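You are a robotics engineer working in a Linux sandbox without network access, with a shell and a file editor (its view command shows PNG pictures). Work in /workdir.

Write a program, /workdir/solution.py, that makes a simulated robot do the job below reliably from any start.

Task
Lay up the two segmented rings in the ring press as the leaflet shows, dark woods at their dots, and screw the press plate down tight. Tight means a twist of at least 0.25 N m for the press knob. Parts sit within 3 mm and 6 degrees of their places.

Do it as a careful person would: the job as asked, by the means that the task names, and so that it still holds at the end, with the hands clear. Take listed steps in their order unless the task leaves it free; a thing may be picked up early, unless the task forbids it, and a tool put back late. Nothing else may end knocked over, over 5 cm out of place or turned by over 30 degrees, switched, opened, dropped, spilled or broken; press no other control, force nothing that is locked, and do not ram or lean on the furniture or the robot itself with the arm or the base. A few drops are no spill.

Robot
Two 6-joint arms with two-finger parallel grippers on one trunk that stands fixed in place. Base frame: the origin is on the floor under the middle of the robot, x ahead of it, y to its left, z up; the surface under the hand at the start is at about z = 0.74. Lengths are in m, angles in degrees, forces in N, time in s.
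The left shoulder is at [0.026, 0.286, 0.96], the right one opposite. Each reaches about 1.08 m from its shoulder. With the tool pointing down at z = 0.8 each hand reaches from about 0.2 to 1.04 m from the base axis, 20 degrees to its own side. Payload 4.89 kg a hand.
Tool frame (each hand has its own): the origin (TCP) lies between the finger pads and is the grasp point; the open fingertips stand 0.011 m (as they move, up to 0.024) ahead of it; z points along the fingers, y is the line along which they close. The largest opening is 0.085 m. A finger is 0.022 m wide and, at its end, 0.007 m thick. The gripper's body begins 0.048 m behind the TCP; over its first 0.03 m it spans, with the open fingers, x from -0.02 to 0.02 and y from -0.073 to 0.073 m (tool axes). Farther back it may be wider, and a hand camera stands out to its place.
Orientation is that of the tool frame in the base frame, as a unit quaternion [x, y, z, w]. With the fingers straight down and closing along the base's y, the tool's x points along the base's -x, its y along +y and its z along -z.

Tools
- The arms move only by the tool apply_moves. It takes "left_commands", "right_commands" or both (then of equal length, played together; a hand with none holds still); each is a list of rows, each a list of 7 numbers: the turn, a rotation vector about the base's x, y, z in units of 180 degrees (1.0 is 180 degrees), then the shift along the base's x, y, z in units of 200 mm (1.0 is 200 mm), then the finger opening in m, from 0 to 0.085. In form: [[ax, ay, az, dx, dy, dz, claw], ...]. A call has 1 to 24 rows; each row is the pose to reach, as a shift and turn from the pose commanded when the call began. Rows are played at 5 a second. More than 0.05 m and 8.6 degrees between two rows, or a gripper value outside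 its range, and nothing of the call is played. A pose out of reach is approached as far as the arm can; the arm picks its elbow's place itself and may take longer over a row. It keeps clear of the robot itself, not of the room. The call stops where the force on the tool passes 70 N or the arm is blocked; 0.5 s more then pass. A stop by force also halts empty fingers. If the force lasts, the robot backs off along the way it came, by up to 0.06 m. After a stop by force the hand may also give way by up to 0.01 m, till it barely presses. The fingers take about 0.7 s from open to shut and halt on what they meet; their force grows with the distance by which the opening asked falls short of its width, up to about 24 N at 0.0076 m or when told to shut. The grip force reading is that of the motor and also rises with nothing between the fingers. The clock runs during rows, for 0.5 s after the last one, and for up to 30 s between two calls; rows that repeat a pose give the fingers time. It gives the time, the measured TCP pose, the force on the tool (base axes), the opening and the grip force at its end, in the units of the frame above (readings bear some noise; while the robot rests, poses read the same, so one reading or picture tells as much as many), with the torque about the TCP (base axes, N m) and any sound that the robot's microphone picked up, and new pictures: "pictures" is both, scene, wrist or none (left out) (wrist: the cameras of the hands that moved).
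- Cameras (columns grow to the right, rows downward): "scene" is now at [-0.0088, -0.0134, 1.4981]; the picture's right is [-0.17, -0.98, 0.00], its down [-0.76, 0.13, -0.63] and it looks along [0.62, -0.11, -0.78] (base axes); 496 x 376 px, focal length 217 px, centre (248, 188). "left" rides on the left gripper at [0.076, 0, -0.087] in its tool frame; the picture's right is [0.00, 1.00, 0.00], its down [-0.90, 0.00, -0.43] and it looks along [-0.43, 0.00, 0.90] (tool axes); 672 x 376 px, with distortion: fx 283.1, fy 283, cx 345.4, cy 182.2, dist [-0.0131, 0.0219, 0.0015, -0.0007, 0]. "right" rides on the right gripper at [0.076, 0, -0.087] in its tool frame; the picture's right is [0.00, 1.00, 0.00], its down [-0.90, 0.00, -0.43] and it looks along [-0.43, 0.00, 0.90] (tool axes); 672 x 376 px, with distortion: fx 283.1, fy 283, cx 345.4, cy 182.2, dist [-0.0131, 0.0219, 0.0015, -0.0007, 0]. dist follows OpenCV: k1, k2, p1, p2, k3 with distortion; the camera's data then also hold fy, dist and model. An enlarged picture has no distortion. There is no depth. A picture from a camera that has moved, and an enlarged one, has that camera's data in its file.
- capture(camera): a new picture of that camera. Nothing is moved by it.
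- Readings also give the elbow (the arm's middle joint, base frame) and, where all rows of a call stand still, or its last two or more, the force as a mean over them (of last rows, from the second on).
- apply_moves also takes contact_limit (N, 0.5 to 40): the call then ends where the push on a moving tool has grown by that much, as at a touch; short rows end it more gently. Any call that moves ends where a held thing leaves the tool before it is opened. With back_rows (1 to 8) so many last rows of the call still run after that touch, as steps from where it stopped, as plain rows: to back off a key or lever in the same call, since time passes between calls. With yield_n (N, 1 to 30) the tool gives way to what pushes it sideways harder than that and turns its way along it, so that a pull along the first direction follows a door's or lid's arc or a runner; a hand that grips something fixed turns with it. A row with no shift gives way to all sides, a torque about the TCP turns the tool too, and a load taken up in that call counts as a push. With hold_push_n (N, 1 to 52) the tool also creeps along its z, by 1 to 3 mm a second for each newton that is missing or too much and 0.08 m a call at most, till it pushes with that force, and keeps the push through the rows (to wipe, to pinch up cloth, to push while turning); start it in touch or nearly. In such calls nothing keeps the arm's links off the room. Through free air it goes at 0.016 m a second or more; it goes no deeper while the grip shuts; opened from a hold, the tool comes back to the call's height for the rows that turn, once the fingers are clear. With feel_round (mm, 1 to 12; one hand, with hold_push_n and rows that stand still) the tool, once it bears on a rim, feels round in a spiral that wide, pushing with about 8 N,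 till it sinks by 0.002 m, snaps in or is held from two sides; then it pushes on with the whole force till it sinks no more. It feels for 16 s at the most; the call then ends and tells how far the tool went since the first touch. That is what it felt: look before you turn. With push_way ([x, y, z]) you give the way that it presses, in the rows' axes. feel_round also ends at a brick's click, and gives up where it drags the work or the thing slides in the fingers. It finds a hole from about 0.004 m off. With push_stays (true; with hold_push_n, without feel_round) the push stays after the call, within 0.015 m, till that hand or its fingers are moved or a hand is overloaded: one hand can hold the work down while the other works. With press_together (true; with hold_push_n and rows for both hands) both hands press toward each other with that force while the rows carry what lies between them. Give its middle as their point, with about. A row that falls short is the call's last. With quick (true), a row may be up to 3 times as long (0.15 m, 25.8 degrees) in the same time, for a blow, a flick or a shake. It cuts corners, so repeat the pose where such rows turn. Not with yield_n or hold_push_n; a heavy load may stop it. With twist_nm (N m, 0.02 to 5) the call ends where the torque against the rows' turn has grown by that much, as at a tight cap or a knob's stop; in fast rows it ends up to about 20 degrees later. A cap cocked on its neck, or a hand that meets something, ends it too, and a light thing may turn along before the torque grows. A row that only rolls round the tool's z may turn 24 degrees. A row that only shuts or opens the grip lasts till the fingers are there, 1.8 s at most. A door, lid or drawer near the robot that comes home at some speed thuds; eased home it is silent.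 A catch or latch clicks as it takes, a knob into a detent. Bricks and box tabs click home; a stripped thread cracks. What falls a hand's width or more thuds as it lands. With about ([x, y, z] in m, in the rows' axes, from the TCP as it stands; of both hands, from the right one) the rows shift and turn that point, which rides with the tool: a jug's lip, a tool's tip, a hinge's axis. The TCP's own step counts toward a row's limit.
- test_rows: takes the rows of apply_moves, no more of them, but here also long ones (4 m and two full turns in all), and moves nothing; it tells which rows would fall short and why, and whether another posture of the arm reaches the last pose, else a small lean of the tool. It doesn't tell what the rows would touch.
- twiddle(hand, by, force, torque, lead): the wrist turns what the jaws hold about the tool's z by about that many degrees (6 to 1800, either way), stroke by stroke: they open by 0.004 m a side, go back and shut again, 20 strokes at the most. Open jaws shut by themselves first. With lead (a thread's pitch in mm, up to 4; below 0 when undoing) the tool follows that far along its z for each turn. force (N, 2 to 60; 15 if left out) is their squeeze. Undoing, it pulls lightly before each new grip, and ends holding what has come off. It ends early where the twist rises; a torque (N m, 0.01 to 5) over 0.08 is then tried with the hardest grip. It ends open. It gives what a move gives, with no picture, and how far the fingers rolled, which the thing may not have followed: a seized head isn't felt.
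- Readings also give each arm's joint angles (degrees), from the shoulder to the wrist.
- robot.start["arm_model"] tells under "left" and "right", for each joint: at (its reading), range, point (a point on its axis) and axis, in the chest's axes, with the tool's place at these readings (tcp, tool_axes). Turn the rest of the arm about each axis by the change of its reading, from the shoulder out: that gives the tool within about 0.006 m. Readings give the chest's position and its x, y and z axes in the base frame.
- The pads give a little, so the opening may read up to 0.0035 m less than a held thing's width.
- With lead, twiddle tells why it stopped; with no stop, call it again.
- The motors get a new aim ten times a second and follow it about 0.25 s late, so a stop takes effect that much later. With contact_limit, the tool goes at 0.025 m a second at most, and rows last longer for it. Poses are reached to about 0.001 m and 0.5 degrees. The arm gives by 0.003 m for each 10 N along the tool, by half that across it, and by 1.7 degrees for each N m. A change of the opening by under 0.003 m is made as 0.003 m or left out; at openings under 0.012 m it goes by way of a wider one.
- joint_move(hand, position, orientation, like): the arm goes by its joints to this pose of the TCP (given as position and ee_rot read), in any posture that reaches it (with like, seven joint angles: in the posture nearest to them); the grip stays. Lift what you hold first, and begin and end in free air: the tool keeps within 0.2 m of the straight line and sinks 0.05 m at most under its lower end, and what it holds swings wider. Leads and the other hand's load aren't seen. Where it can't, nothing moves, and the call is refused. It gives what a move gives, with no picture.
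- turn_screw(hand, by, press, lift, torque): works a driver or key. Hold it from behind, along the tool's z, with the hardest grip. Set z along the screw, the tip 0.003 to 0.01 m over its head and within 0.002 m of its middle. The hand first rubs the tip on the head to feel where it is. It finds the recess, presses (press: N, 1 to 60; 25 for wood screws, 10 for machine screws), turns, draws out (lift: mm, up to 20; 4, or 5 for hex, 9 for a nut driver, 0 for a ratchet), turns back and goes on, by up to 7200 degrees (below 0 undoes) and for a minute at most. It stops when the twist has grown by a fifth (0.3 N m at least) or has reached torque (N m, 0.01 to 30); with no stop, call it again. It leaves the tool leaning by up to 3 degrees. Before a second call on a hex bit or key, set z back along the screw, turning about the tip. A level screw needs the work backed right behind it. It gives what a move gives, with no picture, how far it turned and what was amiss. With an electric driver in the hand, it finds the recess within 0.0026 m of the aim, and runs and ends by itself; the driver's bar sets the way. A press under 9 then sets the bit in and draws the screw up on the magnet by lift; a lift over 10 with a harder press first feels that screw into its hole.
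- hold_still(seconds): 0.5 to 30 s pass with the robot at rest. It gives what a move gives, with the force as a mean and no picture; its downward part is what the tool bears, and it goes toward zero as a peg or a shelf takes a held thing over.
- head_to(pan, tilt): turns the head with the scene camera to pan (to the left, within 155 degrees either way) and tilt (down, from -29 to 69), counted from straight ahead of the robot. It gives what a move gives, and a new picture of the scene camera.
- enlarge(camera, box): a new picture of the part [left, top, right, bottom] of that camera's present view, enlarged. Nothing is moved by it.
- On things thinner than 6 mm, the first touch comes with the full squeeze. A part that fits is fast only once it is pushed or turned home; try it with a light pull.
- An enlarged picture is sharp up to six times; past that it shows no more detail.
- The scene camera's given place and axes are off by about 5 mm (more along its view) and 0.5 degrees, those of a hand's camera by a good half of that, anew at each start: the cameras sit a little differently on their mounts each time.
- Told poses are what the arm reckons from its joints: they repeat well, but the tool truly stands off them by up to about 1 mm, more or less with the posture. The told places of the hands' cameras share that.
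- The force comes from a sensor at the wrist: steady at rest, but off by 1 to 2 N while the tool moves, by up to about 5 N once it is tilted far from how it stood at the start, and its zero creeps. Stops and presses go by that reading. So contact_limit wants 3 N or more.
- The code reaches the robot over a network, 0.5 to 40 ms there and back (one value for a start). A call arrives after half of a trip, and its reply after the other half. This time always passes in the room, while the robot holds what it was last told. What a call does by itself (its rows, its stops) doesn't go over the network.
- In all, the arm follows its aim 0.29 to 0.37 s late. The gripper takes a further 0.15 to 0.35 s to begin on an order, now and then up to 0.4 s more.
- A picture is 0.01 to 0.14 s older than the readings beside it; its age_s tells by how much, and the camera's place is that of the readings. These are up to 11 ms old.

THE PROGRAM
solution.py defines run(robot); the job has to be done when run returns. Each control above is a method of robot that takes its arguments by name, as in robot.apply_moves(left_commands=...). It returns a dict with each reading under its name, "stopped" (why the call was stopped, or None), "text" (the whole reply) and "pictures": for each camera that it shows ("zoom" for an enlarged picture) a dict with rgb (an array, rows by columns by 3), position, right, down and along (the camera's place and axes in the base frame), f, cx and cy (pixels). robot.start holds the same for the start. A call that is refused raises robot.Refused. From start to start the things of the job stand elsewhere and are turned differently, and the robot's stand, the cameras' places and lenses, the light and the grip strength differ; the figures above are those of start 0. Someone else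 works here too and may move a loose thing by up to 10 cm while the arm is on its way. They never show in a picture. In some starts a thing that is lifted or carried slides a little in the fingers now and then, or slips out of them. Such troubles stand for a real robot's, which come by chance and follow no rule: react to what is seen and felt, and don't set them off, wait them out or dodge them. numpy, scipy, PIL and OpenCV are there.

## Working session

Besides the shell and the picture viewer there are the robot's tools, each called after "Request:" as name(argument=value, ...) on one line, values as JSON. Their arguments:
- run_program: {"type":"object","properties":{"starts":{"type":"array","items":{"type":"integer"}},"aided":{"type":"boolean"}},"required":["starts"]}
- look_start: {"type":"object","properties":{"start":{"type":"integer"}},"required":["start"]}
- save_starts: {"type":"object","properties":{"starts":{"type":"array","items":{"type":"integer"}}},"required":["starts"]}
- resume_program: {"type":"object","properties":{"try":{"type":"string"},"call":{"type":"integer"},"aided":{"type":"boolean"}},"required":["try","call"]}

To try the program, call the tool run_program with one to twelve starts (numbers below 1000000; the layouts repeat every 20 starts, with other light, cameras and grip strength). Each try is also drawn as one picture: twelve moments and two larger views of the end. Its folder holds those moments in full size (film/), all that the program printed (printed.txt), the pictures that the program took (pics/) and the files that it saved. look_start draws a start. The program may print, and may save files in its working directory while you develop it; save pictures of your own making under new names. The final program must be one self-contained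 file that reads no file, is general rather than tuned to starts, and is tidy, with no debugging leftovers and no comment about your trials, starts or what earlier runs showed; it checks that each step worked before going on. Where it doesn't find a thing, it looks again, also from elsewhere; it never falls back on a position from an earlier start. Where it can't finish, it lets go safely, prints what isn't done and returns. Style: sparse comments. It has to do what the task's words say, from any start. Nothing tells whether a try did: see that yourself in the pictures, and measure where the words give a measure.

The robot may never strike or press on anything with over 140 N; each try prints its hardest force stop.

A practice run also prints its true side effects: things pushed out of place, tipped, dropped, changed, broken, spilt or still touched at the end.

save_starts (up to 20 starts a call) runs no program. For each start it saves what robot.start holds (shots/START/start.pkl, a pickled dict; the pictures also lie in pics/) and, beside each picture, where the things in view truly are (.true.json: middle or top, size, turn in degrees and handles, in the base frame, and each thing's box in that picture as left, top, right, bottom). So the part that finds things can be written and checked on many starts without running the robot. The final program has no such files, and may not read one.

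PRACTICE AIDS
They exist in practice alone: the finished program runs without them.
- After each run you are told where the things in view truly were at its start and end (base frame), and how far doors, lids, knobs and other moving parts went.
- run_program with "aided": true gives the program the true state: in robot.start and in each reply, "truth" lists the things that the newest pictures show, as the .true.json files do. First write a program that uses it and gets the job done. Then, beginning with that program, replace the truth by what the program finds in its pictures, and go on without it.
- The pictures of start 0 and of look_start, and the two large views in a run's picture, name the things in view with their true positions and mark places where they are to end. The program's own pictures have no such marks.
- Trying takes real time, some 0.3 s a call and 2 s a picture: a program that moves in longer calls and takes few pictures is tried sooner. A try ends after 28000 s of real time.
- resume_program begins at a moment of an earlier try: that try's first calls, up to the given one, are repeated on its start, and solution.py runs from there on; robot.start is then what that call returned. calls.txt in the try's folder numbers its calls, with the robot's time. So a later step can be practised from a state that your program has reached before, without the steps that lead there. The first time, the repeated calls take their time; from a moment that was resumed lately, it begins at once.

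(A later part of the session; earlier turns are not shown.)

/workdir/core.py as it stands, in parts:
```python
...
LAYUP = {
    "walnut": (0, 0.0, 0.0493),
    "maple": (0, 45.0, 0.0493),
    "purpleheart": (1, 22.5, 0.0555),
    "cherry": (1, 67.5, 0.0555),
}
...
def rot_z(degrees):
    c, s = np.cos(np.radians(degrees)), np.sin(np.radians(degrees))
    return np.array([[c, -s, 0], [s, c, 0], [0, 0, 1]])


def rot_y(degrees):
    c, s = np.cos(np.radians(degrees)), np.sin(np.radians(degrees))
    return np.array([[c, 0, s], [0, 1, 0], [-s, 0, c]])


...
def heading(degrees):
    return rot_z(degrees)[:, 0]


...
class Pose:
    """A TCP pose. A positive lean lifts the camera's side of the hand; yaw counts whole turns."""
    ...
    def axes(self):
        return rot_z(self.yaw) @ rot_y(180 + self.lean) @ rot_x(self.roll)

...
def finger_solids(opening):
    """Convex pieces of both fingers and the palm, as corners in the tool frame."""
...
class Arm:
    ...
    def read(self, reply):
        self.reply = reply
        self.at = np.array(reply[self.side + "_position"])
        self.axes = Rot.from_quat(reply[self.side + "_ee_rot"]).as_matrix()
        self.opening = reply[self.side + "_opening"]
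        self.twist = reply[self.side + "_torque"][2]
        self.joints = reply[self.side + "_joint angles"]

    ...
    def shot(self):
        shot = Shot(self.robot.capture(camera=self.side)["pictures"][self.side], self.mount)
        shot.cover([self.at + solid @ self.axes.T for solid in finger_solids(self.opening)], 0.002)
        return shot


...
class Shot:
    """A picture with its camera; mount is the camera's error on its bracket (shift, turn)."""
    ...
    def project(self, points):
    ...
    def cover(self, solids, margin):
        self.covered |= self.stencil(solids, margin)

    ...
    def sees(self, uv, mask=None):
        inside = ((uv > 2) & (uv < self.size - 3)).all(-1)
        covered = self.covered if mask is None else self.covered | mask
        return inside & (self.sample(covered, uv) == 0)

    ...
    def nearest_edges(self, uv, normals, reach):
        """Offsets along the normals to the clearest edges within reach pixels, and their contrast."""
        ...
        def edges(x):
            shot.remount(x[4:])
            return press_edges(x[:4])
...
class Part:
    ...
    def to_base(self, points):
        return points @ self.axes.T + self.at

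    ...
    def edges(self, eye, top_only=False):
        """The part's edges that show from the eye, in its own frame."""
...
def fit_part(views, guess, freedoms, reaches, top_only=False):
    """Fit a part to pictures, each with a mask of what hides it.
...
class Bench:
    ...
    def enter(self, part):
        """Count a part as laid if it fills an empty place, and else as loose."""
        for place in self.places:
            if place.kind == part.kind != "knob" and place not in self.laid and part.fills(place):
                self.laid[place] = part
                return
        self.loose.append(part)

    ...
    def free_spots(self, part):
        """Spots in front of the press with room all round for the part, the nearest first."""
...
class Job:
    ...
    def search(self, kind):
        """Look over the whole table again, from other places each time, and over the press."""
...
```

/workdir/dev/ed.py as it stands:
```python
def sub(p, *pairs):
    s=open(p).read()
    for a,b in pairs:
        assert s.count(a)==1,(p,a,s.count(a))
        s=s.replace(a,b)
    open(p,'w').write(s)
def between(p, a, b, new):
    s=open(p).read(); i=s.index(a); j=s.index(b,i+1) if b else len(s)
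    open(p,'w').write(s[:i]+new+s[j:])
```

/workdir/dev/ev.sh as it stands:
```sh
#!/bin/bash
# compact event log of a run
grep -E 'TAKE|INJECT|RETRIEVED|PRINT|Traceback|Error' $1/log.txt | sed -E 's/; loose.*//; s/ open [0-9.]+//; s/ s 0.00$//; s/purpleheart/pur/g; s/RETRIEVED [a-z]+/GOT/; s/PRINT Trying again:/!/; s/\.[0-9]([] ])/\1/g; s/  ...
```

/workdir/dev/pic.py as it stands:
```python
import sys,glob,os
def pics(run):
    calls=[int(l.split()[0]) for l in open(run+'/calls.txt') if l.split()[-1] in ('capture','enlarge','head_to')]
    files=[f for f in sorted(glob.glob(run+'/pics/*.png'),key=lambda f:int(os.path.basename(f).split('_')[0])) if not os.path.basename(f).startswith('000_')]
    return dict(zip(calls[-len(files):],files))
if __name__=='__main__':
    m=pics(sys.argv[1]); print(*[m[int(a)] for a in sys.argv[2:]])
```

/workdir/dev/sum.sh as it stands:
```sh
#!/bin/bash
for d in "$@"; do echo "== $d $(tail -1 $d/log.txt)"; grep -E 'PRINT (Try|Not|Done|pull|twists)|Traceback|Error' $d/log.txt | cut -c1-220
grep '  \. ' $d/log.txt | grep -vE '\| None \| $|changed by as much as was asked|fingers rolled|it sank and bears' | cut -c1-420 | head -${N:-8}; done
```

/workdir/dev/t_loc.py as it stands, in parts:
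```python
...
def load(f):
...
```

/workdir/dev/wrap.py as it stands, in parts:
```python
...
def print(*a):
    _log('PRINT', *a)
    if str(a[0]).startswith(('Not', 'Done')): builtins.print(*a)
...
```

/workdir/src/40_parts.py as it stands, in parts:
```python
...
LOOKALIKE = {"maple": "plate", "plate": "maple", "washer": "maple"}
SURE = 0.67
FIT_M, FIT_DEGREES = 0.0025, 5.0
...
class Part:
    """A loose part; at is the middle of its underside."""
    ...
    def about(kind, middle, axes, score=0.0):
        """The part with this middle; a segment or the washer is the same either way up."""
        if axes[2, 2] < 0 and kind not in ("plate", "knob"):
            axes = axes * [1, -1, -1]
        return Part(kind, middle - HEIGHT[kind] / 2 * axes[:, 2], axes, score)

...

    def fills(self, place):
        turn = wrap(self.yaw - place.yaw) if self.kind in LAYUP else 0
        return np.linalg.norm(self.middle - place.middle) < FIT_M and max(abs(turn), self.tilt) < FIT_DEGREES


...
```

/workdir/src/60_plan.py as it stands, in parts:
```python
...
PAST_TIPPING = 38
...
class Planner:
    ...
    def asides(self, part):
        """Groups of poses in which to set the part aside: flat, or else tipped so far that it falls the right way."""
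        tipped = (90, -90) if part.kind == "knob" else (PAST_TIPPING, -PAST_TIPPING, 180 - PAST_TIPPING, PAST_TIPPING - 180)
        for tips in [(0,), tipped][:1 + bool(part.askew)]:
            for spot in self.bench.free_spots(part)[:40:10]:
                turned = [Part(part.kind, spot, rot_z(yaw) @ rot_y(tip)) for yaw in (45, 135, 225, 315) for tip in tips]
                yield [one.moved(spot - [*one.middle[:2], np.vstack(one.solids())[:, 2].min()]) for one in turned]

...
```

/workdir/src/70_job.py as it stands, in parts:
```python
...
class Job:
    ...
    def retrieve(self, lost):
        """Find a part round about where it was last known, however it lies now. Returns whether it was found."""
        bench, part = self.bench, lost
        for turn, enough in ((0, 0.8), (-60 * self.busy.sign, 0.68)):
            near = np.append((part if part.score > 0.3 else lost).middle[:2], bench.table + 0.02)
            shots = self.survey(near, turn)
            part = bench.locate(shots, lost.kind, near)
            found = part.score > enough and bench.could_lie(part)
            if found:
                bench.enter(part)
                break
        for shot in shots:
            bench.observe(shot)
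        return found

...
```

```bash
cd /workdir && dev/ev.sh runs/020_start10; sed -n '/TAKE/,$p' runs/020_start10/log.txt | cut -c1-200 | head -24; grep measure runs/020_start10/log.txt
```

```text
[6] GOT pur [593. 170 752] yaw 46 tilt 89 s 0.92 true-est [ 0 -0 0] 23 ttilt 90
[6] TAKE left pur [593. 170 752] yaw 46 tilt 89 s 0.92 cost 6 lean 0 yaw -11 -> pur [434 9 747] yaw -135 tilt 38.0
[20] GOT pur [436 11 739] yaw -134 tilt 0 s 0.90 true-est [-0 -0 0] 0 ttilt 180
[20] TAKE left pur [436 11 739] yaw -134 tilt 0 s 0.89 cost 1 lean 30 yaw -45 -> pur [599 96 777] yaw 112 tilt 0.0
[32] TAKE left cherry [775. -94 739] yaw 5 tilt 0 s 0.87 cost 0 lean 30 yaw 95 -> cherry [599 -6 777] yaw -112 tilt 0.0
[45] TAKE left cherry [666 195 739] yaw 175 tilt 0 s 0.92 cost 1 lean 30 yaw 85 -> cherry [569 66 777] yaw 157 tilt 0.0
[57] PRINT Not finished: too many steps had to be repeated. Left to do: 2 cherry, 1 plate, 1 washer, 1 knob.
[6 317s] TAKE left purpleheart [593.  170.9 752.3] yaw 46.1 tilt 89.5 s 0.92 cost 6.0 lean 0 yaw -11 open 0.034 -> purpleheart [434.7   9.4 747.3] yaw -135.0 tilt 38.0 s 0.00
[7 325s]   . apply_moves {'left_commands': 5} [0.5951 0.1808 0.8135] F [ 0.2 -0.1 -0.1] T 0.0 o 0.0348 | None | 
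[8 326s]   . apply_moves {'left_commands': 1} [0.5951 0.1807 0.8136] F [ 0.3 -0.3  0. ] T -0.02 o 0.0348 | None | 
[9 328s]   . apply_moves {'left_commands': 1, 'contact_limit': 5.0} [0.5953 0.1805 0.7813] F [ 0.  -0.1  0.2] T 0.01 o 0.0348 | None | 
[10 329s]   . apply_moves {'left_commands': 1} [0.5953 0.1806 0.7814] F [-0.1  0.1  0.7] T 0.0 o 0.02 | None | 
[11 334s]   . apply_moves {'left_commands': 16} [0.4464 0.021  0.8052] F [1.4 1.8 1.3] T 0.04 o 0.02 | None | 
[12 336s]   . apply_moves {'left_commands': 1, 'contact_limit': 4.0} [0.4465 0.0211 0.7736] F [1.4 1.7 2.2] T 0.06 o 0.02 | stopped in row 1 (left hand): the force on the tool changed by as much as wa
[12 336s] let go
[13 338s]   . apply_moves {'left_commands': 1} [0.4465 0.0211 0.7737] F [1.1 1.5 1.4] T 0.03 o 0.0259 | None | 
[14 338s]   . apply_moves {'left_commands': 1} [0.4682 0.0435 0.799 ] F [1.1 1.6 1. ] T 0.04 o 0.0259 | None | 
[15 342s]   . apply_moves {'left_commands': 14} [ 0.4752 -0.1077  0.8658] F [0.5 0.6 0. ] T 0.01 o 0.0851 | None | 
[17 344s]   . apply_moves {'left_commands': 5} [0.4094 0.0057 0.8989] F [ 0.1  0.2 -0.4] T -0.02 o 0.0851 | None | 
[19 345s]   . apply_moves {'left_commands': 5} [0.4758 0.1182 0.8658] F [0.  0.5 0. ] T 0.04 o 0.0851 | None | 
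[20 345s] RETRIEVED purpleheart purpleheart [436.2  11.7 739.3] yaw -134.4 tilt 0.0 s 0.90 true-est [-0.2 -0.7  0.7] 0.4 ttilt 180
[20 345s] retrieved purpleheart True ; loose che0.92 che0.84 che0.85 che0.87 kno0.92 pla0.87 pur0.89 was0.83
[20 345s] TAKE left purpleheart [436.1  11.5 739.3] yaw -134.6 tilt 0.0 s 0.89 cost 1.1 lean 30 yaw -45 open 0.040 -> purpleheart [599.2  96.4 777.3] yaw 112.5 tilt 0.0 s 0.00
[21 348s]   . apply_moves {'left_commands': 7} [0.4418 0.0057 0.8061] F [1.2 0.2 0.1] T 0.08 o 0.04 | None | 
[23 349s]   . apply_moves {'left_commands': 1} [0.4418 0.0056 0.8061] F [ 1.2 -0.1 -0.4] T 0.05 o 0.04 | None | 
[24 351s]   . apply_moves {'left_commands': 1, 'contact_limit': 5.0} [0.4417 0.0057 0.7741] F [ 0.8 -0.7  0.2] T 0.01 o 0.04 | None | 
[25 352s]   . apply_moves {'left_commands': 1} [0.4418 0.0057 0.7742] F [ 0.8 -0.6  0.1] T 0.01 o 0.0259 | None | 
[26 357s]   . apply_moves {'left_commands': 18} [0.5913 0.0929 0.8444] F [ 0.9 -1.2 -1.1] T 0.1 o 0.0259 | None | 
[27 357s] held before [-10.2   0.   34.4]
[27 357s] held purpleheart [598.6  96.9 809.1] yaw 112.6 tilt 0.8 s 1.00 tool [-10.6  -0.9  34.6]  true-est [-0.4 -0.9  0.9] 0.4 ttilt 180
[27 357s] press [-0.5  0.2 -0.1] -0.02 score 0.98
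[32 362s] measure 1 purpleheart [0.3 0.3 0. ] 0.3 tilt 0.0 s 1.00  true-est [ 0.2 -0.5  0.7] 0.3 ttilt 180
[45 384s] measure 1 cherry [-0.2 -0.1  0. ] -0.0 tilt 0.0 s 1.00  true-est [-0.1 -0.   0.7] -0.4 ttilt 0
[57 401s] measure 1 cherry [-0.4 -0.3  0. ] 0.1 tilt 0.0 s 1.00  true-est [-0.6 -0.4  0.7] 0.4 ttilt 0
```

```bash
cd /workdir && python - <<'E'
import sys; sys.path.insert(0,'dev')
from ed import *
sub('src/40_parts.py',('''        if axes[2, 2] < 0 and kind not in ("plate", "knob"):''','''        if axes[2, 2] < -0.5 and kind in REVERSIBLE:'''),
('''    def fills(self, place):''','''    def fallen_from(self, before):
        """A reversible part on its side, with the face as its top that most likely was so before it fell."""
        flipped = self.axes * [1, -1, -1]
        if self.kind in REVERSIBLE and self.tilt > 60 and (before.axes * (flipped - self.axes)).sum() > 0:
            return Part.about(self.kind, self.middle, flipped, self.score)
        return self

    def fills(self, place):'''),
('''        """The part with this middle; a segment or the washer is the same either way up."""''','''        """The part with this middle; a reversible one that is upside down counts as upright."""'''),
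('''SURE = 0.67''','''REVERSIBLE = (*LAYUP, "washer")
SURE = 0.67'''))
sub('src/60_plan.py',('''        tipped = (90, -90) if part.kind == "knob" else (PAST_TIPPING, -PAST_TIPPING, 180 - PAST_TIPPING, PAST_TIPPING - 180)
        for tips in [(0,), tipped][:1 + bool(part.askew)]:
            for spot in self.bench.free_spots(part)[:40:10]:
                turned = [Part(part.kind, spot, rot_z(yaw) @ rot_y(tip)) for yaw in (45, 135, 225, 315) for tip in tips]
''','''        tips = [0]
        if part.askew:
            tips += [PAST_TIPPING, 180 - PAST_TIPPING] if part.kind in REVERSIBLE else [90] * (part.kind == "knob")
        for tip in tips:
            for spot in self.bench.free_spots(part)[:40:10]:
                turned = [Part(part.kind, spot, rot_z(yaw) @ rot_y(lean))
                          for yaw in (45, 135, 225, 315) for lean in {tip, -tip}]
'''))
sub('src/70_job.py',("                bench.enter(part)\n                break","                bench.enter(part.fallen_from(lost))\n                break"))
E
./mk.sh
```

```text
(no output)
```

Request:
run_program(starts=[3,14,15,10], aided=true)

```text
start 3: the program ran to its end; ended at 834 s after 401 calls; force stops 0; side effects: none; picture: runs/021_start3/film.png
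truly, at the start (base frame, m): walnut segment middle [0.59, -0.079, 0.75], turned 16.0 degrees; walnut segment middle [0.755, -0.324, 0.75], turned -104.0 degrees; walnut segment middle [0.616, 0.237, 0.75], turned -83.0 degrees; walnut segment middle [0.604, -0.217, 0.75], turned 14.0 degrees; maple segment middle [0.609, 0.043, 0.75], turned -78.0 degrees; maple segment middle [0.753, 0.246, 0.75], turned -172.0 degrees; maple segment middle [0.564, -0.288, 0.75], turned -52.0 degrees; maple segment middle [0.614, 0.124, 0.75], turned 177.0 degrees; purpleheart segment middle [0.762, 0.114, 0.75], turned -174.0 degrees; purpleheart segment middle [0.761, -0.213, 0.75], turned -1.0 degrees; purpleheart segment middle [0.673, -0.211, 0.75], turned 122.0 degrees; purpleheart segment middle [0.837, -0.294, 0.75], turned -164.0 degrees; cherry segment middle [0.68, 0.16, 0.75], turned -128.0 degrees; cherry segment middle [0.844, -0.209, 0.75], turned -27.0 degrees; cherry segment middle [0.926, -0.001, 0.75], turned -176.0 degrees; cherry segment middle [0.808, 0.239, 0.75], turned 169.0 degrees
truly, at the end (base frame, m): walnut segment middle [0.721, -0.055, 0.768], turned -180.0 degrees; walnut segment middle [0.77, -0.104, 0.768], turned -90.0 degrees; maple segment middle [0.735, -0.09, 0.768], turned -135.0 degrees; purpleheart segment middle [0.792, -0.106, 0.788], turned -68.0 degrees; purpleheart segment middle [0.719, -0.076, 0.788], turned -158.0 degrees; cherry segment middle [0.749, -0.106, 0.788], turned -112.0 degrees; cherry segment middle [0.719, -0.035, 0.788], turned 157.0 degrees; cherry segment middle [0.821, -0.076, 0.788], turned -23.0 degrees; press plate middle [0.771, -0.055, 0.813], turned -67.0 degrees; nylon washer middle [0.77, -0.055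, 0.832], turned 10.0 degrees; press knob middle [0.77, -0.055, 0.849], turned -16.0 degrees; walnut spacer middle [0.685, 0.425, 0.786], turned -90.0 degrees; walnut spacer middle [0.685, 0.475, 0.786], turned -90.0 degrees; walnut spacer middle [0.685, 0.375, 0.786], turned -90.0 degrees; walnut spacer middle [0.685, 0.325, 0.786], turned -90.0 degrees; peg board middle [0.685, 0.4, 0.754], turned -90.0 degrees
Done: both rings are laid up and the press plate is screwed down tight.

start 14: the program ran to its end; ended at 647 s after 313 calls; force stops 0; side effects: none; picture: runs/021_start14/film.png
truly, at the start (base frame, m): walnut segment middle [0.431, -0.201, 0.75], turned 58.0 degrees; walnut segment middle [0.631, -0.199, 0.75], turned 178.0 degrees; walnut segment middle [0.539, 0.233, 0.75], turned -126.0 degrees; walnut segment middle [0.678, -0.339, 0.75], turned -173.0 degrees; maple segment middle [0.515, 0.063, 0.75], turned 172.0 degrees; maple segment middle [0.64, 0.225, 0.75], turned -81.0 degrees; maple segment middle [0.498, -0.269, 0.75], turned -119.0 degrees; maple segment middle [0.404, 0.07, 0.75], turned -120.0 degrees; purpleheart segment middle [0.649, 0.108, 0.75], turned 30.0 degrees; purpleheart segment middle [0.683, -0.231, 0.75], turned -8.0 degrees; purpleheart segment middle [0.497, -0.09, 0.75], turned 153.0 degrees; purpleheart segment middle [0.771, -0.326, 0.75], turned 127.0 degrees; cherry segment middle [0.529, 0.15, 0.75], turned 101.0 degrees; cherry segment middle [0.829, -0.077, 0.75], turned -69.0 degrees; cherry segment middle [0.846, 0.028, 0.75], turned 177.0 degrees; cherry segment middle [0.714, 0.186, 0.75], turned 21.0 degrees
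truly, at the end (base frame, m): walnut segment middle [0.621, -0.056, 0.768], turned 180.0 degrees; walnut segment middle [0.67, -0.105, 0.768], turned -90.0 degrees; maple segment middle [0.635, -0.09, 0.768], turned -135.0 degrees; purpleheart segment middle [0.691, -0.107, 0.788], turned -68.0 degrees; purpleheart segment middle [0.619, -0.077, 0.788], turned -158.0 degrees; purpleheart segment middle [0.649, -0.005, 0.788], turned 113.0 degrees; cherry segment middle [0.648, -0.107, 0.788], turned -112.0 degrees; cherry segment middle [0.619, -0.035, 0.788], turned 157.0 degrees; press plate middle [0.67, -0.055, 0.813], turned -112.0 degrees; nylon washer middle [0.669, -0.056, 0.832], turned -59.0 degrees; press knob middle [0.67, -0.055, 0.849], turned -39.0 degrees; walnut spacer middle [0.585, 0.475, 0.786], turned -90.0 degrees; walnut spacer middle [0.585, 0.425, 0.786], turned -90.0 degrees; walnut spacer middle [0.585, 0.375, 0.786], turned -90.0 degrees; walnut spacer middle [0.585, 0.325, 0.786], turned -90.0 degrees; balance weight middle [0.55, 0.55, 0.75], turned 180.0 degrees
Done: both rings are laid up and the press plate is screwed down tight.

start 15: the program ran to its end; ended at 715 s after 340 calls; force stops 0; side effects: none; picture: runs/021_start15/film.png
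truly, at the start (base frame, m): walnut segment middle [0.554, -0.073, 0.75], turned -28.0 degrees; walnut segment middle [0.81, -0.328, 0.75], turned 156.0 degrees; walnut segment middle [0.653, 0.241, 0.75], turned 144.0 degrees; walnut segment middle [0.751, -0.306, 0.75], turned -161.0 degrees; maple segment middle [0.581, 0.073, 0.75], turned -14.0 degrees; maple segment middle [0.766, 0.288, 0.75], turned 123.0 degrees; maple segment middle [0.537, -0.288, 0.75], turned 112.0 degrees; maple segment middle [0.59, 0.246, 0.75], turned 22.0 degrees; purpleheart segment middle [0.692, 0.176, 0.75], turned 71.0 degrees; purpleheart segment middle [0.746, -0.212, 0.75], turned 13.0 degrees; purpleheart segment middle [0.612, -0.224, 0.75], turned 49.0 degrees; purpleheart segment middle [0.883, -0.259, 0.75], turned 149.0 degrees; cherry segment middle [0.727, 0.093, 0.75], turned -179.0 degrees; cherry segment middle [0.914, -0.076, 0.75], turned -35.0 degrees; cherry segment middle [0.78, 0.094, 0.75], turned 179.0 degrees; cherry segment middle [0.948, 0.282, 0.75], turned 7.0 degrees
truly, at the end (base frame, m): walnut segment middle [0.72, -0.105, 0.768], turned -90.0 degrees; walnut segment middle [0.671, -0.056, 0.768], turned -180.0 degrees; maple segment middle [0.686, -0.09, 0.768], turned -134.0 degrees; purpleheart segment middle [0.741, -0.107, 0.788], turned -68.0 degrees; purpleheart segment middle [0.699, -0.005, 0.788], turned 112.0 degrees; purpleheart segment middle [0.669, -0.076, 0.788], turned -157.0 degrees; cherry segment middle [0.699, -0.106, 0.788], turned -112.0 degrees; cherry segment middle [0.669, -0.035, 0.788], turned 157.0 degrees; press plate middle [0.721, -0.055, 0.813], turned -113.0 degrees; nylon washer middle [0.721, -0.055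, 0.832], turned -78.0 degrees; press knob middle [0.72, -0.055, 0.849], turned 144.0 degrees; walnut spacer middle [0.635, 0.475, 0.786], turned -90.0 degrees; walnut spacer middle [0.635, 0.425, 0.786], turned -90.0 degrees; walnut spacer middle [0.635, 0.375, 0.786], turned -90.0 degrees; walnut spacer middle [0.635, 0.325, 0.786], turned -90.0 degrees; balance weight middle [0.6, 0.55, 0.75], turned 180.0 degrees
Done: both rings are laid up and the press plate is screwed down tight.

start 10: the program ran to its end; ended at 673 s after 341 calls; force stops 0; side effects: none; picture: runs/021_start10/film.png
truly, at the start (base frame, m): walnut segment middle [0.412, 0.054, 0.75], turned -119.0 degrees; walnut segment middle [0.618, -0.228, 0.75], turned 157.0 degrees; walnut segment middle [0.573, 0.314, 0.75], turned -11.0 degrees; walnut segment middle [0.437, -0.185, 0.75], turned 175.0 degrees; maple segment middle [0.473, 0.151, 0.75], turned 112.0 degrees; maple segment middle [0.667, 0.367, 0.75], turned -113.0 degrees; maple segment middle [0.448, -0.099, 0.75], turned -3.0 degrees; maple segment middle [0.455, 0.304, 0.75], turned 62.0 degrees; purpleheart segment middle [0.613, 0.212, 0.75], turned 175.0 degrees; purpleheart segment middle [0.614, -0.113, 0.75], turned 1.0 degrees; purpleheart segment middle [0.522, -0.136, 0.75], turned -159.0 degrees; purpleheart segment middle [0.699, -0.245, 0.75], turned -170.0 degrees; cherry segment middle [0.539, 0.188, 0.75], turned -179.0 degrees; cherry segment middle [0.775, -0.096, 0.75], turned 6.0 degrees; cherry segment middle [0.667, 0.195, 0.75], turned 175.0 degrees; cherry segment middle [0.675, 0.287, 0.75], turned -15.0 degrees
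truly, at the end (base frame, m): walnut segment middle [0.62, -0.004, 0.768], turned -90.0 degrees; walnut segment middle [0.57, 0.045, 0.768], turned 180.0 degrees; maple segment middle [0.585, 0.01, 0.768], turned -135.0 degrees; purpleheart segment middle [0.599, 0.096, 0.788], turned 113.0 degrees; purpleheart segment middle [0.568, 0.024, 0.788], turned -157.0 degrees; purpleheart segment middle [0.641, -0.006, 0.788], turned -68.0 degrees; cherry segment middle [0.599, -0.006, 0.788], turned -113.0 degrees; cherry segment middle [0.569, 0.066, 0.788], turned 158.0 degrees; press plate middle [0.62, 0.045, 0.813], turned -106.0 degrees; nylon washer middle [0.62, 0.044, 0.832], turned -174.0 degrees; press knob middle [0.62, 0.045, 0.849], turned -86.0 degrees; walnut spacer middle [0.535, 0.425, 0.786], turned -90.0 degrees; walnut spacer middle [0.535, 0.475, 0.786], turned -90.0 degrees; walnut spacer middle [0.535, 0.525, 0.786], turned -90.0 degrees; walnut spacer middle [0.535, 0.575, 0.786], turned -90.0 degrees; peg board middle [0.535, 0.5, 0.754], turned -90.0 degrees
Done: both rings are laid up and the press plate is screwed down tight.
```

```bash
cd /workdir; dev/sum.sh runs/021_*; for d in runs/021_*; do echo == $d; grep -E 'RETRIEVED' $d/log.txt | cut -c1-160; grep measure $d/log.txt | grep -oE 'measure [0-9]|s [01]\.[0-9]+' | paste - - | awk '{printf "%s:%s ",$2,$4}'; echo; done
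```

```text
== runs/021_start10 [341 672s] END cpu 20.695180554
[169 261s] PRINT Trying again: a purpleheart slipped out
[227 344s] PRINT Trying again: a cherry slipped out
[340 669s] PRINT Done: both rings are laid up and the press plate is screwed down tight.
[168 260s]   . apply_moves {'right_commands': 20} [ 0.6831 -0.0393  0.839 ] F [-0.8 -0.5 -0.3] T -0.05 o 0.0 | stopped in row 17 (right hand): the held thing left the tool; the commanded pose is now the measured one | stopped in row 17 (right hand): the held thing left the tool; the commanded pose is now the measured one
[226 343s]   . apply_moves {'left_commands': 20} [ 0.7204 -0.0941  0.8254] F [0.6 1.3 0.6] T -0.05 o 0.0 | stopped in row 5 (left hand): the held thing left the tool; the commanded pose is now the measured one | stopped in row 5 (left hand): the held thing left the tool; the commanded pose is now the measured one
== runs/021_start14 [313 647s] END cpu 17.253954119
[312 643s] PRINT Done: both rings are laid up and the press plate is screwed down tight.
== runs/021_start15 [340 715s] END cpu 22.543151765999998
[194 314s] PRINT Trying again: a purpleheart is not where it was
[339 712s] PRINT Done: both rings are laid up and the press plate is screwed down tight.
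== runs/021_start3 [401 834s] END cpu 31.174414655
[81 137s] PRINT Trying again: a walnut is not where it was
[126 214s] PRINT Trying again: the maple met something on its way in
[165 283s] PRINT Trying again: a maple slipped out
[328 557s] PRINT Trying again: a plate slipped out
[400 830s] PRINT Done: both rings are laid up and the press plate is screwed down tight.
[164 282s]   . apply_moves {'left_commands': 14} [0.6143 0.0304 0.8905] F [-0.4  0.4  0.6] T 0.02 o 0.0 | stopped in row 5 (left hand): the held thing left the tool; the commanded pose is now the measured one | stopped in row 5 (left hand): the held thing left the tool; the commanded pose is now the measured one
[327 555s]   . apply_moves {'left_commands': 13} [0.9412 0.1442 0.8845] F [ 0.5 -0.8 -0.5] T 0.02 o 0.0 | stopped in row 4 (left hand): the held thing left the tool; the commanded pose is now the measured one | stopped in row 4 (left hand): the held thing left the tool; the commanded pose is now the measured one
== runs/021_start10
[175 266s] RETRIEVED purpleheart purpleheart [ 678.8 -115.7  739.9] yaw -136.0 tilt 0.0 s 0.84 true-est [ 0.2 -0.3  0.1] 0.0 ttilt 180
[233 352s] RETRIEVED cherry cherry [772.3 -86.4 739.9] yaw 9.3 tilt 0.0 s 0.88 true-est [-0.3 -0.6  0.1] -0.3 ttilt 0
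1:1.00 1:0.88 1:0.70 1:1.00 1:1.00 1:1.00 1:1.00 1:1.00 3:0.91 3:0.92 3:0.93 3:0.80 3:0.98 3:0.98 3:0.89 3:0.86 1:1.00 3:0.98 1:0.95 1:1.00 1:1.00 1:1.00 1:1.00 1:1.00 1:1.00 3:0.97 3:0.90 3:0.89 3:0.97 3:1.00 3:0.97 3:0.99 3:0.91 1:0.84 1:0.88 
== runs/021_start14
1:0.97 1:0.82 1:0.95 1:0.97 1:1.00 1:1.00 1:1.00 1:1.00 3:0.85 3:1.00 3:0.92 3:0.82 3:1.00 3:0.88 3:1.00 3:0.97 1:0.97 1:1.00 1:1.00 1:1.00 1:1.00 1:0.97 1:0.97 1:1.00 3:0.92 3:1.00 3:0.99 3:0.97 3:1.00 3:0.92 3:1.00 3:1.00 1:0.88 1:0.90 
== runs/021_start15
[144 231s] RETRIEVED maple maple [530.1   3.4 739.5] yaw -135.4 tilt 0.0 s 0.92 true-est [-0.1  0.6  0.5] 0.4 ttilt 0
[200 319s] RETRIEVED purpleheart purpleheart [ 594.4 -290.5  739.5] yaw 55.9 tilt 0.0 s 0.93 true-est [-0.4  0.5  0.5] 0.1 ttilt 0
1:0.80 1:0.93 1:0.97 1:0.72 1:1.00 1:1.00 1:1.00 1:1.00 3:0.93 3:0.83 3:0.98 3:0.89 3:0.98 3:0.99 3:0.99 3:0.88 1:1.00 1:0.97 1:1.00 1:1.00 1:1.00 1:1.00 1:1.00 1:0.97 3:0.92 3:0.97 3:0.99 3:0.97 3:0.98 3:0.89 3:1.00 3:0.93 1:0.96 1:0.93 
== runs/021_start3
[88 147s] RETRIEVED walnut walnut [544.8 251.5 740. ] yaw -85.2 tilt 0.0 s 0.92 true-est [-0.8  0.5 -0. ] 0.2 ttilt 0
[137 235s] RETRIEVED maple maple [541.4 -14.2 740. ] yaw 132.3 tilt 0.0 s 0.91 true-est [-0.4  0.2 -0. ] -0.3 ttilt 0
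[172 292s] RETRIEVED maple maple [615.6  41.7 740. ] yaw -67.6 tilt 0.0 s 0.91 true-est [-0.6  0.3 -0. ] 0.6 ttilt 0
[334 566s] RETRIEVED plate plate [947.9 145.5 740. ] yaw 98.1 tilt 0.0 s 0.98 true-est [-156.9 -148.5   33. ] -31.1 ttilt 0
[376 634s] RETRIEVED knob knob [581.1   4.3 740. ] yaw -164.4 tilt 0.0 s 0.95 true-est [137.9 -38.3  34.7] -38.6 ttilt 0
1:0.97 1:0.62 1:1.00 1:0.68 1:1.00 3:0.92 3:0.79 3:0.90 3:0.86 3:0.99 1:1.00 1:1.00 1:1.00 3:0.91 3:0.84 3:0.96 3:0.89 3:0.99 3:0.99 3:1.00 3:0.95 1:1.00 1:1.00 1:0.97 1:0.97 1:1.00 1:1.00 1:1.00 1:1.00 3:1.00 3:0.99 3:0.97 3:0.89 3:1.00 3:0.95 3:0.89 3:0.99 1:0.88 1:1.00 
```

View /workdir/runs/021_start3/film.png

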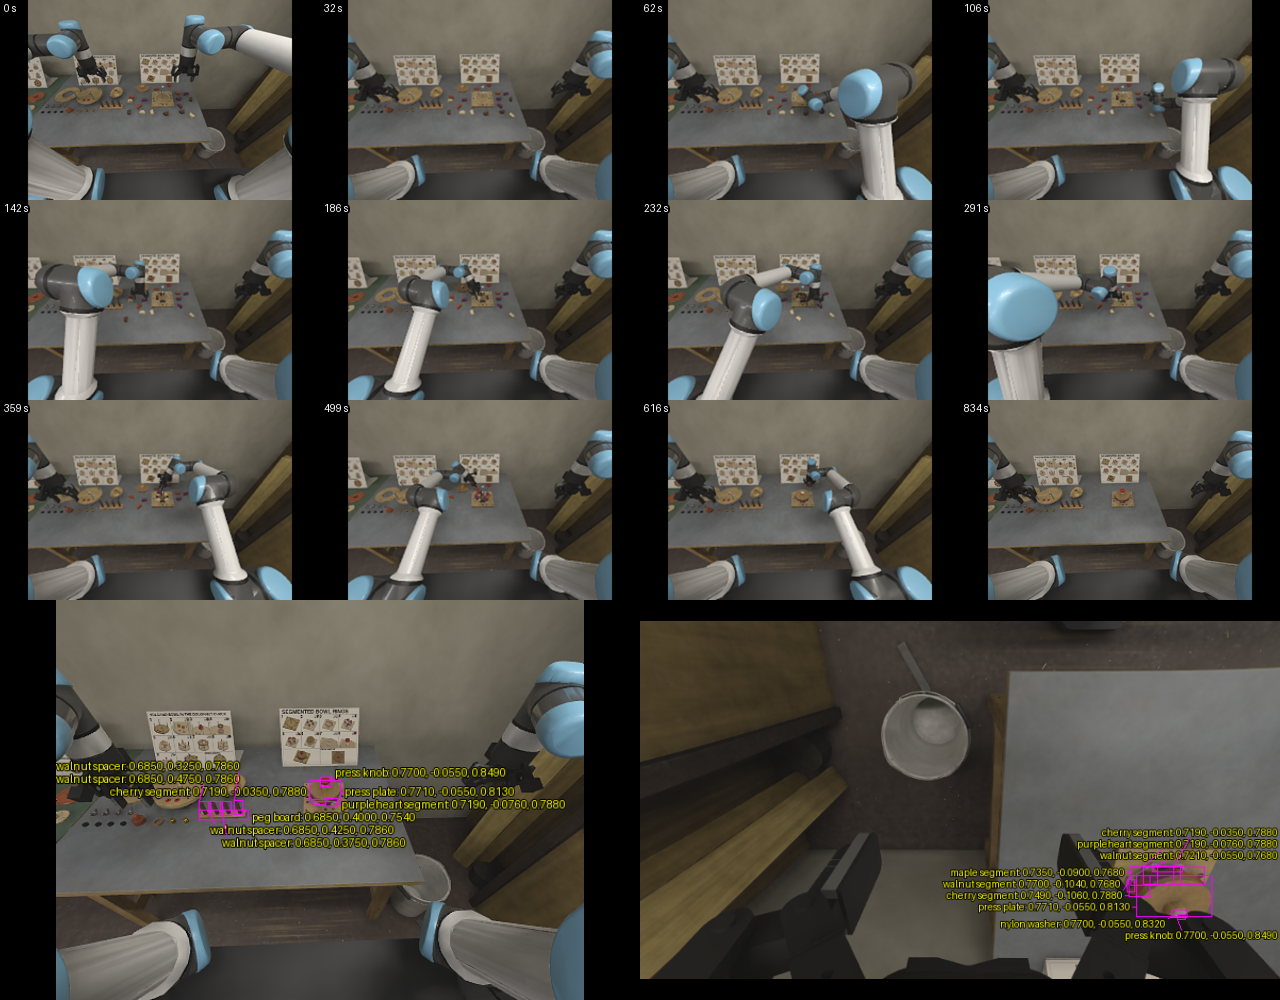

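```bash
cd /workdir && awk '/^\[11[5-9] |^\[12[0-9] |^\[13[0-2] /' runs/021_start3/log.txt | cut -c1-210; echo; dev/ev.sh runs/021_start3 | tail -8; dev/ev.sh runs/021_start15 | sed -n 6,12p; awk '/^\[3(8[0-9]|9[0-9]) /' runs/021_start3/log.txt | cut -c1-260 | tail -17
```

```text
[115 191s] press [ 0.4 -0.3 -0.4] -0.09 score 1.0
[115 191s] measure 1 maple [-0.1 -0.5  0. ] 0.0 tilt 0.0 s 1.00  true-est [-0.2  0.  -0. ] -0.0 ttilt 0
[115 191s] TAKE left maple [754.6 246.8 740. ] yaw -171.7 tilt 0.0 s 0.95 cost 0.6 lean 37 yaw -82 open 0.040 -> maple [805.5 -20.3 758. ] yaw 45.0 tilt 0.0 s 0.00
[116 196s]   . apply_moves {'left_commands': 20} [0.7563 0.2361 0.8069] F [-0.3  0.2  1.2] T -0.04 o 0.0401 | None | 
[117 198s]   . apply_moves {'left_commands': 4} [0.7558 0.2362 0.8068] F [ 0.  -0.3  0.7] T 0.0 o 0.0401 | None | 
[119 199s]   . apply_moves {'left_commands': 1} [0.7549 0.2353 0.8067] F [0.2 0.  0.9] T 0.01 o 0.0401 | None | 
[120 201s]   . apply_moves {'left_commands': 1, 'contact_limit': 5.0} [0.755  0.2356 0.7745] F [-0.4 -0.4  1.3] T -0.03 o 0.0401 | None | 
[121 202s]   . apply_moves {'left_commands': 1} [0.755  0.2356 0.7746] F [-0.5 -0.2  1.5] T -0.04 o 0.026 | None | 
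[122 207s]   . apply_moves {'left_commands': 20} [0.7539 0.2357 0.8246] F [-0.7 -1.1 -0.4] T 0.0 o 0.026 | None | 
[123 211s]   . apply_moves {'left_commands': 18} [ 0.8002 -0.0109  0.8246] F [ 0.3 -0.5 -1.8] T 0.1 o 0.026 | None | 
[124 211s] held before [-12.2  -0.   34.1]
[124 211s] held maple [805.4 -16.1 789.1] yaw 44.9 tilt 11.0 s 0.91 tool [-15.3  -0.1  32.9]  true-est [ 1.2 -0.6  1.1] 0.1 ttilt 0
[124 211s] press [-0.1  1.1 -0.5] -0.1 score 0.97
[125 212s]   . apply_moves {'left_commands': 2} [ 0.798  -0.0073  0.8231] F [-0.2 -0.7 -1.7] T 0.2 o 0.026 | None | 
[126 214s]   . apply_moves {'left_commands': 3, 'contact_limit': 4.0} [ 0.7984 -0.0076  0.8065] F [ 0.  -0.7 -1.7] T 0.19 o 0.026 | stopped in row 2 (left hand): the force on the tool changed by as much as was 
[126 214s] PRINT Trying again: the maple met something on its way in
[127 219s]   . apply_moves {'left_commands': 20} [0.6913 0.0865 0.806 ] F [-0.2 -0.9  0.7] T -0.1 o 0.026 | None | 
[128 223s]   . apply_moves {'left_commands': 19} [ 0.5304 -0.0252  0.8063] F [0.9 0.2 0.7] T 0.11 o 0.026 | None | 
[129 225s]   . apply_moves {'left_commands': 1, 'contact_limit': 4.0} [ 0.5306 -0.0249  0.7762] F [ 0.3 -0.1  0.2] T 0.1 o 0.026 | stopped in row 1 (left hand): the force on the tool changed by as much as was a
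[129 225s] let go
[130 226s]   . apply_moves {'left_commands': 1} [ 0.5306 -0.0248  0.7772] F [0.6 0.1 0.9] T 0.1 o 0.0319 | None | 
[131 227s]   . apply_moves {'left_commands': 1} [ 0.5309 -0.0253  0.8172] F [0.4 0.1 0.9] T 0.08 o 0.0319 | None | 
[132 232s]   . apply_moves {'left_commands': 19} [ 0.5854 -0.1283  0.8675] F [-0.1 -0.1 -0.1] T -0.02 o 0.0851 | None | 

[328] ! a plate slipped out
[334] GOT plate [947 145 740. ] yaw 98 tilt 0 s 0.98 true-est [-156 -148 33. ] -31 ttilt 0
[334] TAKE left plate [947 145 740. ] yaw -17 tilt 0 s 0.91 cost 2 lean -10 yaw -48 -> plate [770 -55 798. ] yaw 4 tilt 0.0
[346] TAKE right washer [959 -69 740. ] yaw 0 tilt 0 s 0.80 cost 4 lean -20 yaw 30 -> washer [770 -55 828. ] yaw -12 tilt 0.0
[359] TAKE right knob [ 970 -139 740. ] yaw -2 tilt 0 s 0.92 cost 4 lean 10 yaw 177 -> knob [580 4 740. ] yaw 135 tilt 0.0
[376] GOT knob [581 4 740. ] yaw -164 tilt 0 s 0.95 true-est [137 -38 34] -38 ttilt 0
[376] TAKE left knob [581 4 740. ] yaw 15 tilt 0 s 0.91 cost 0 lean 0 yaw 16 -> knob [770 -55 836. ] yaw 114 tilt 0.0
[400] PRINT Done: both rings are laid up and the press plate is screwed down tight.
[103] TAKE right maple [581 72 739] yaw -14 tilt 0 s 0.83 cost 1 lean 37 yaw 76 -> maple [755 -21 757] yaw 45 tilt 0.0
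[115] TAKE left maple [589 246 739] yaw 22 tilt 0 s 0.95 cost 1 lean 37 yaw -68 -> maple [755 -90 757] yaw -45 tilt 0.0
[129] TAKE left maple [765 287 739] yaw 122 tilt 0 s 0.93 cost 0 lean 30 yaw -148 -> maple [530 4. 739] yaw -135 tilt 0.0
[144] GOT maple [530 3 739] yaw -135 tilt 0 s 0.92 true-est [-0 0 0] 0 ttilt 0
[144] TAKE left maple [529 2 739] yaw -135 tilt 0 s 0.92 cost 0 lean 37 yaw -46 -> maple [685 -21 757] yaw 135 tilt 0.0
[162] TAKE left pur [692 174 739] yaw 71 tilt 0 s 0.91 cost 0 lean 30 yaw -19 -> pur [ 741 -107 777] yaw -67 tilt 0.0
[175] TAKE right pur [ 884. -259 739] yaw 148 tilt 0 s 0.93 cost 1 lean 30 yaw -121 -> pur [771 -34 777] yaw 22 tilt 0.0
[384 653s] held knob [771.9 -56.  850.6] yaw 114.9 tilt 0.8 s 0.90 tool [ 0.4 -0.9 30.1] 
[384 653s] press [ 0.1  0.4 -0.3] 0.03 score 1.0
[385 654s]   . apply_moves {'left_commands': 1} [ 0.7697 -0.0553  0.8806] F [ 0.1 -0.4  0.2] T 0.02 o 0.0416 | None | 
[386 655s]   . apply_moves {'left_commands': 2, 'contact_limit': 6.0} [ 0.7702 -0.0555  0.8731] F [ 0.8 -0.9  0.7] T 0.02 o 0.042 | stopped in row 2 (left hand): the force on the tool changed by as much as was asked; the commanded pose now lies on the row's li
[387 660s]   . apply_moves {'left_commands': 20, 'hold_push_n': 4} [ 0.7698 -0.0546  0.8725] F [0.5 2.2 3. ] T 0.05 o 0.042 | None | 
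[388 663s]   . apply_moves {'left_commands': 15, 'hold_push_n': 4} [ 0.7706 -0.055   0.8721] F [3.6 1.  3.1] T 0.05 o 0.042 | None | 
[389 664s]   . apply_moves {'left_commands': 2} [ 0.7706 -0.055   0.8722] F [ 4.7  0.5 -4. ] T 0.05 o 0.0416 | None | 
[390 665s]   . apply_moves {'left_commands': 1} [ 0.7706 -0.055   0.8721] F [3.7 1.  0.9] T 0.04 o 0.042 | None | 
[391 730s]   . twiddle {'hand': 'left', 'by': 900, 'lead': 1.25, 'torque': 0.4} [ 0.7699 -0.0551  0.8704] F [ 0.7 -0.8 -0.2] T 0.02 o 0.0612 | None | fingers rolled: 900.0 / strokes: 6
[392 795s]   . twiddle {'hand': 'left', 'by': 900, 'lead': 1.25, 'torque': 0.4} [ 0.7699 -0.0554  0.8686] F [ 0.4 -0.4 -0.1] T 0.02 o 0.0616 | None | fingers rolled: 900.0 / strokes: 6
[393 822s]   . twiddle {'hand': 'left', 'by': 900, 'lead': 1.25, 'torque': 0.4} [ 0.7702 -0.0553  0.8681] F [ 0.8 -0.2 -0.2] T 0.0 o 0.0612 | the twist at the wrist rose to the torque asked for | fingers rolled: 110.0 / strokes: 3 / stopped: the twist at the w
[394 823s]   . apply_moves {'left_commands': 1} [ 0.7702 -0.0553  0.8682] F [ 0.3 -0.5  0.5] T -0.02 o 0.0416 | None | 
[395 824s]   . apply_moves {'left_commands': 3} [ 0.7702 -0.0553  0.8681] F [ 0.8 -0.9 -0.1] T 0.31 o 0.0416 | None | 
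[396 825s]   . apply_moves {'left_commands': 3} [ 0.7702 -0.0553  0.8681] F [ 0.5 -0.6  0.2] T 0.3 o 0.0416 | None | 
[397 827s]   . apply_moves {'left_commands': 3} [ 0.7701 -0.0552  0.868 ] F [ 2.2 -0.3  0. ] T 0.43 o 0.0412 | None | 
[398 828s]   . apply_moves {'left_commands': 1} [ 0.7701 -0.0552  0.8681] F [ 0.7 -0.3 -0.3] T 0.0 o 0.06 | None | 
[399 829s]   . apply_moves {'left_commands': 1} [ 0.7701 -0.0552  0.868 ] F [ 0.9 -0.6 -0.3] T 0.0 o 0.06 | None | 
```

```bash
cd /workdir && python - <<'E'
import cv2,sys,numpy as np
sys.path.insert(0,'dev')
from pic import pics
m=pics('runs/021_start3')
a=cv2.imread('runs/021_start3/ov_0124_held.jpg'); b=cv2.resize(cv2.imread(m[124]),None,fx=2,fy=2)
cv2.imwrite('/tmp/a.png',np.hstack([a[150:650,380:1000],b[150:650,380:1000]]))
E
grep -h ' held [a-z]* \[' runs/021_*/log.txt | grep -v before | awk '{for(i=1;i<=NF;i++){if($i=="tilt")t=$(i+1); if($i=="s")s=$(i+1)}; printf "%s:%s/%s ",substr($4,1,3),t,s}'
```

```text
wal:0.4/0.90 wal:0.1/0.95 wal:0.2/0.95 wal:0.3/0.95 map:0.1/1.00 map:0.3/1.00 map:0.3/0.86 map:0.0/1.00 pur:0.5/1.00 pur:0.5/0.91 pur:0.4/1.00 pur:0.2/1.00 che:0.4/0.87 che:0.1/1.00 che:0.3/0.95 che:0.6/1.00 pla:0.1/0.96 was:0.9/0.98 kno:0.0/1.00 wal:0.2/0.95 wal:0.2/1.00 wal:0.0/1.00 wal:0.3/1.00 map:0.2/1.00 map:0.0/0.95 map:0.3/0.86 map:0.3/1.00 pur:0.2/1.00 pur:0.3/1.00 pur:0.3/1.00 pur:0.4/1.00 che:0.6/0.96 che:0.3/1.00 che:0.3/1.00 che:0.2/0.91 pla:0.3/0.93 was:0.7/0.93 kno:0.4/0.98 wal:0.2/0.95 wal:0.1/0.95 wal:0.1/1.00 wal:0.2/1.00 map:0.2/0.91 map:0.1/0.91 map:0.2/0.95 map:0.3/1.00 pur:0.5/1.00 pur:0.2/1.00 pur:0.2/1.00 pur:0.4/0.96 che:0.5/1.00 che:0.3/1.00 che:0.2/1.00 che:0.2/1.00 pla:0.3/0.94 was:0.4/0.95 kno:0.7/0.93 wal:0.1/0.90 wal:0.2/0.95 wal:0.6/1.00 wal:0.0/1.00 map:0.1/1.00 map:11.0/0.91 map:0.2/0.91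 map:0.2/0.82 map:0.3/0.95 pur:0.1/1.00 pur:0.2/0.96 pur:0.2/1.00 pur:0.7/1.00 che:0.4/0.96 che:0.4/1.00 che:0.2/1.00 che:0.5/0.96 pla:0.3/0.95 was:1.2/0.86 kno:0.8/0.90 
```

View /tmp/a.png

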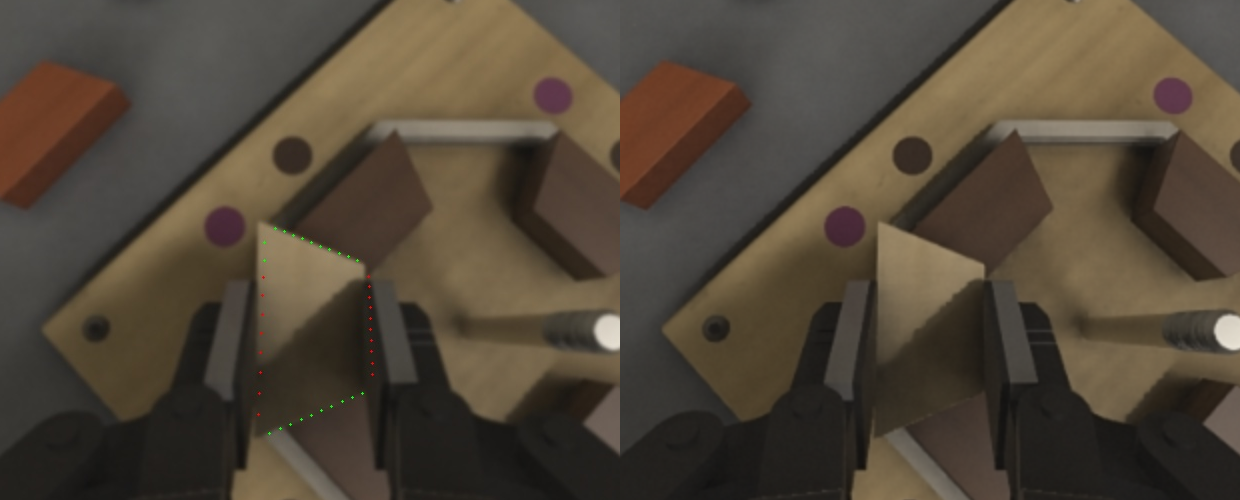

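```bash
cd /workdir && cat > /tmp/d2.py <<'E'
import sys; sys.path[:0]=['/workdir','/workdir/dev']
import core as S, pickle, numpy as np, json, cv2
from pic import pics
np.set_printoptions(precision=1,suppress=True)
f=pics('runs/021_start3')[124]; j=json.load(open(f[:-4]+'.json')); j['rgb']=cv2.imread(f)[:,:,::-1]
st=pickle.load(open('runs/021_start3/state_0115.pkl','rb')); shot=S.Shot(j,st['mounts'][0])
at=np.array([0.8002,-0.0109,0.8246]); axes=S.Pose(at,135,37).axes
shot.cover([at+s@axes.T for s in S.finger_solids(0.026)],0.002)
guess=S.Part('maple',at+axes@np.array([-.0122,0,.0341]),S.rot_z(45)); print(guess.at*1000)
ahead,closing=S.heading(135),axes[:,1]
fr=np.array([[*0.003*ahead,0,0,0],[*0.0004*closing,0,0,0],[*0.0005*S.UP,0,0,0],[0,0,0,*1.0*closing],[0,0,0,*0.5*S.UP]])
p=S.fit_part([(shot,None)],guess,fr,(7,5,3,2,2)); print((p.middle-guess.middle)*1000,p.tilt,p.score)
e=p.to_base(p.edges(shot.at)); u=shot.project(e); t=u[:,1]-u[:,0]; n=t[:,::-1]*[1,-1]/np.linalg.norm(t,axis=1,keepdims=True)
g,c=shot.nearest_edges(u[:,0],n,3); s=shot.sees(u[:,0]); np.set_printoptions(precision=2); print(g[s]); print(c[s])
E
python /tmp/d2.py; cat > dev/slide.py <<'E'
import re,sys,numpy as np
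out=[]
for d in sys.argv[1:]:
    L=open(d+'/log.txt').read().splitlines(); z0=None; row=[]
    for i,l in enumerate(L):
        if 'TAKE' in l:
            m=re.findall(r'\[\s*([-\d.]+)\s+([-\d.]+)\s+([-\d.]+)\s*\]',l); dz=float(m[1][2])-float(m[0][2]); z0=None; kind=l.split()[4]
        m=re.search(r"apply_moves (\{.*?\}) \[\s*(\S+)\s+(\S+)\s+([-\d.]+)",l)
        if m and "'contact_limit': 5.0" in l: z0=float(m[4])*1000
        elif m and "'contact_limit': 4.0" in l and z0: row.append(round(float(m[4])*1000-z0-dz,1)); z0=None
    print(d,[r for r in row if abs(r)>1.2],len(row)); out+=row
print(np.percentile(out,[1,10,50,90,99]))
E
python dev/slide.py runs/016_* runs/021_*
```

```text
[807.8 -18.5 790. ]
[ 0.4  0.8 -0.4] 0.06378575883498216 0.7272727272727273
[-1.12  0.   -0.06  0.03 -0.07 -0.09 -0.04 -0.17 -0.2  -0.33 -0.24  1.38
  1.42  0.1  -0.07  0.26  0.66  0.15 -0.1   1.8   0.79]
[4.31 4.9  5.23 6.65 5.8  5.59 5.59 5.53 5.15 4.78 4.64 3.13 3.03 0.75
 0.94 0.37 0.2  0.41 0.31 0.74 1.21]
runs/016_start1 [2.7, 2.5, 3.0] 16
runs/016_start10 [2.1] 11
runs/016_start2 [] 16
runs/016_start3 [3.8, 3.8] 16
runs/016_start4 [4.6, 8.7, 3.5, 1.7, 3.0] 17
runs/016_start6 [] 16
runs/016_start7 [] 16
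runs/016_start9 [-1.3] 16
runs/021_start10 [4.1] 16
runs/021_start14 [] 16
runs/021_start15 [] 17
runs/021_start3 [1.7, 14.0, 2.3] 18
[-0.71 -0.2   0.1   0.7   5.01]
```

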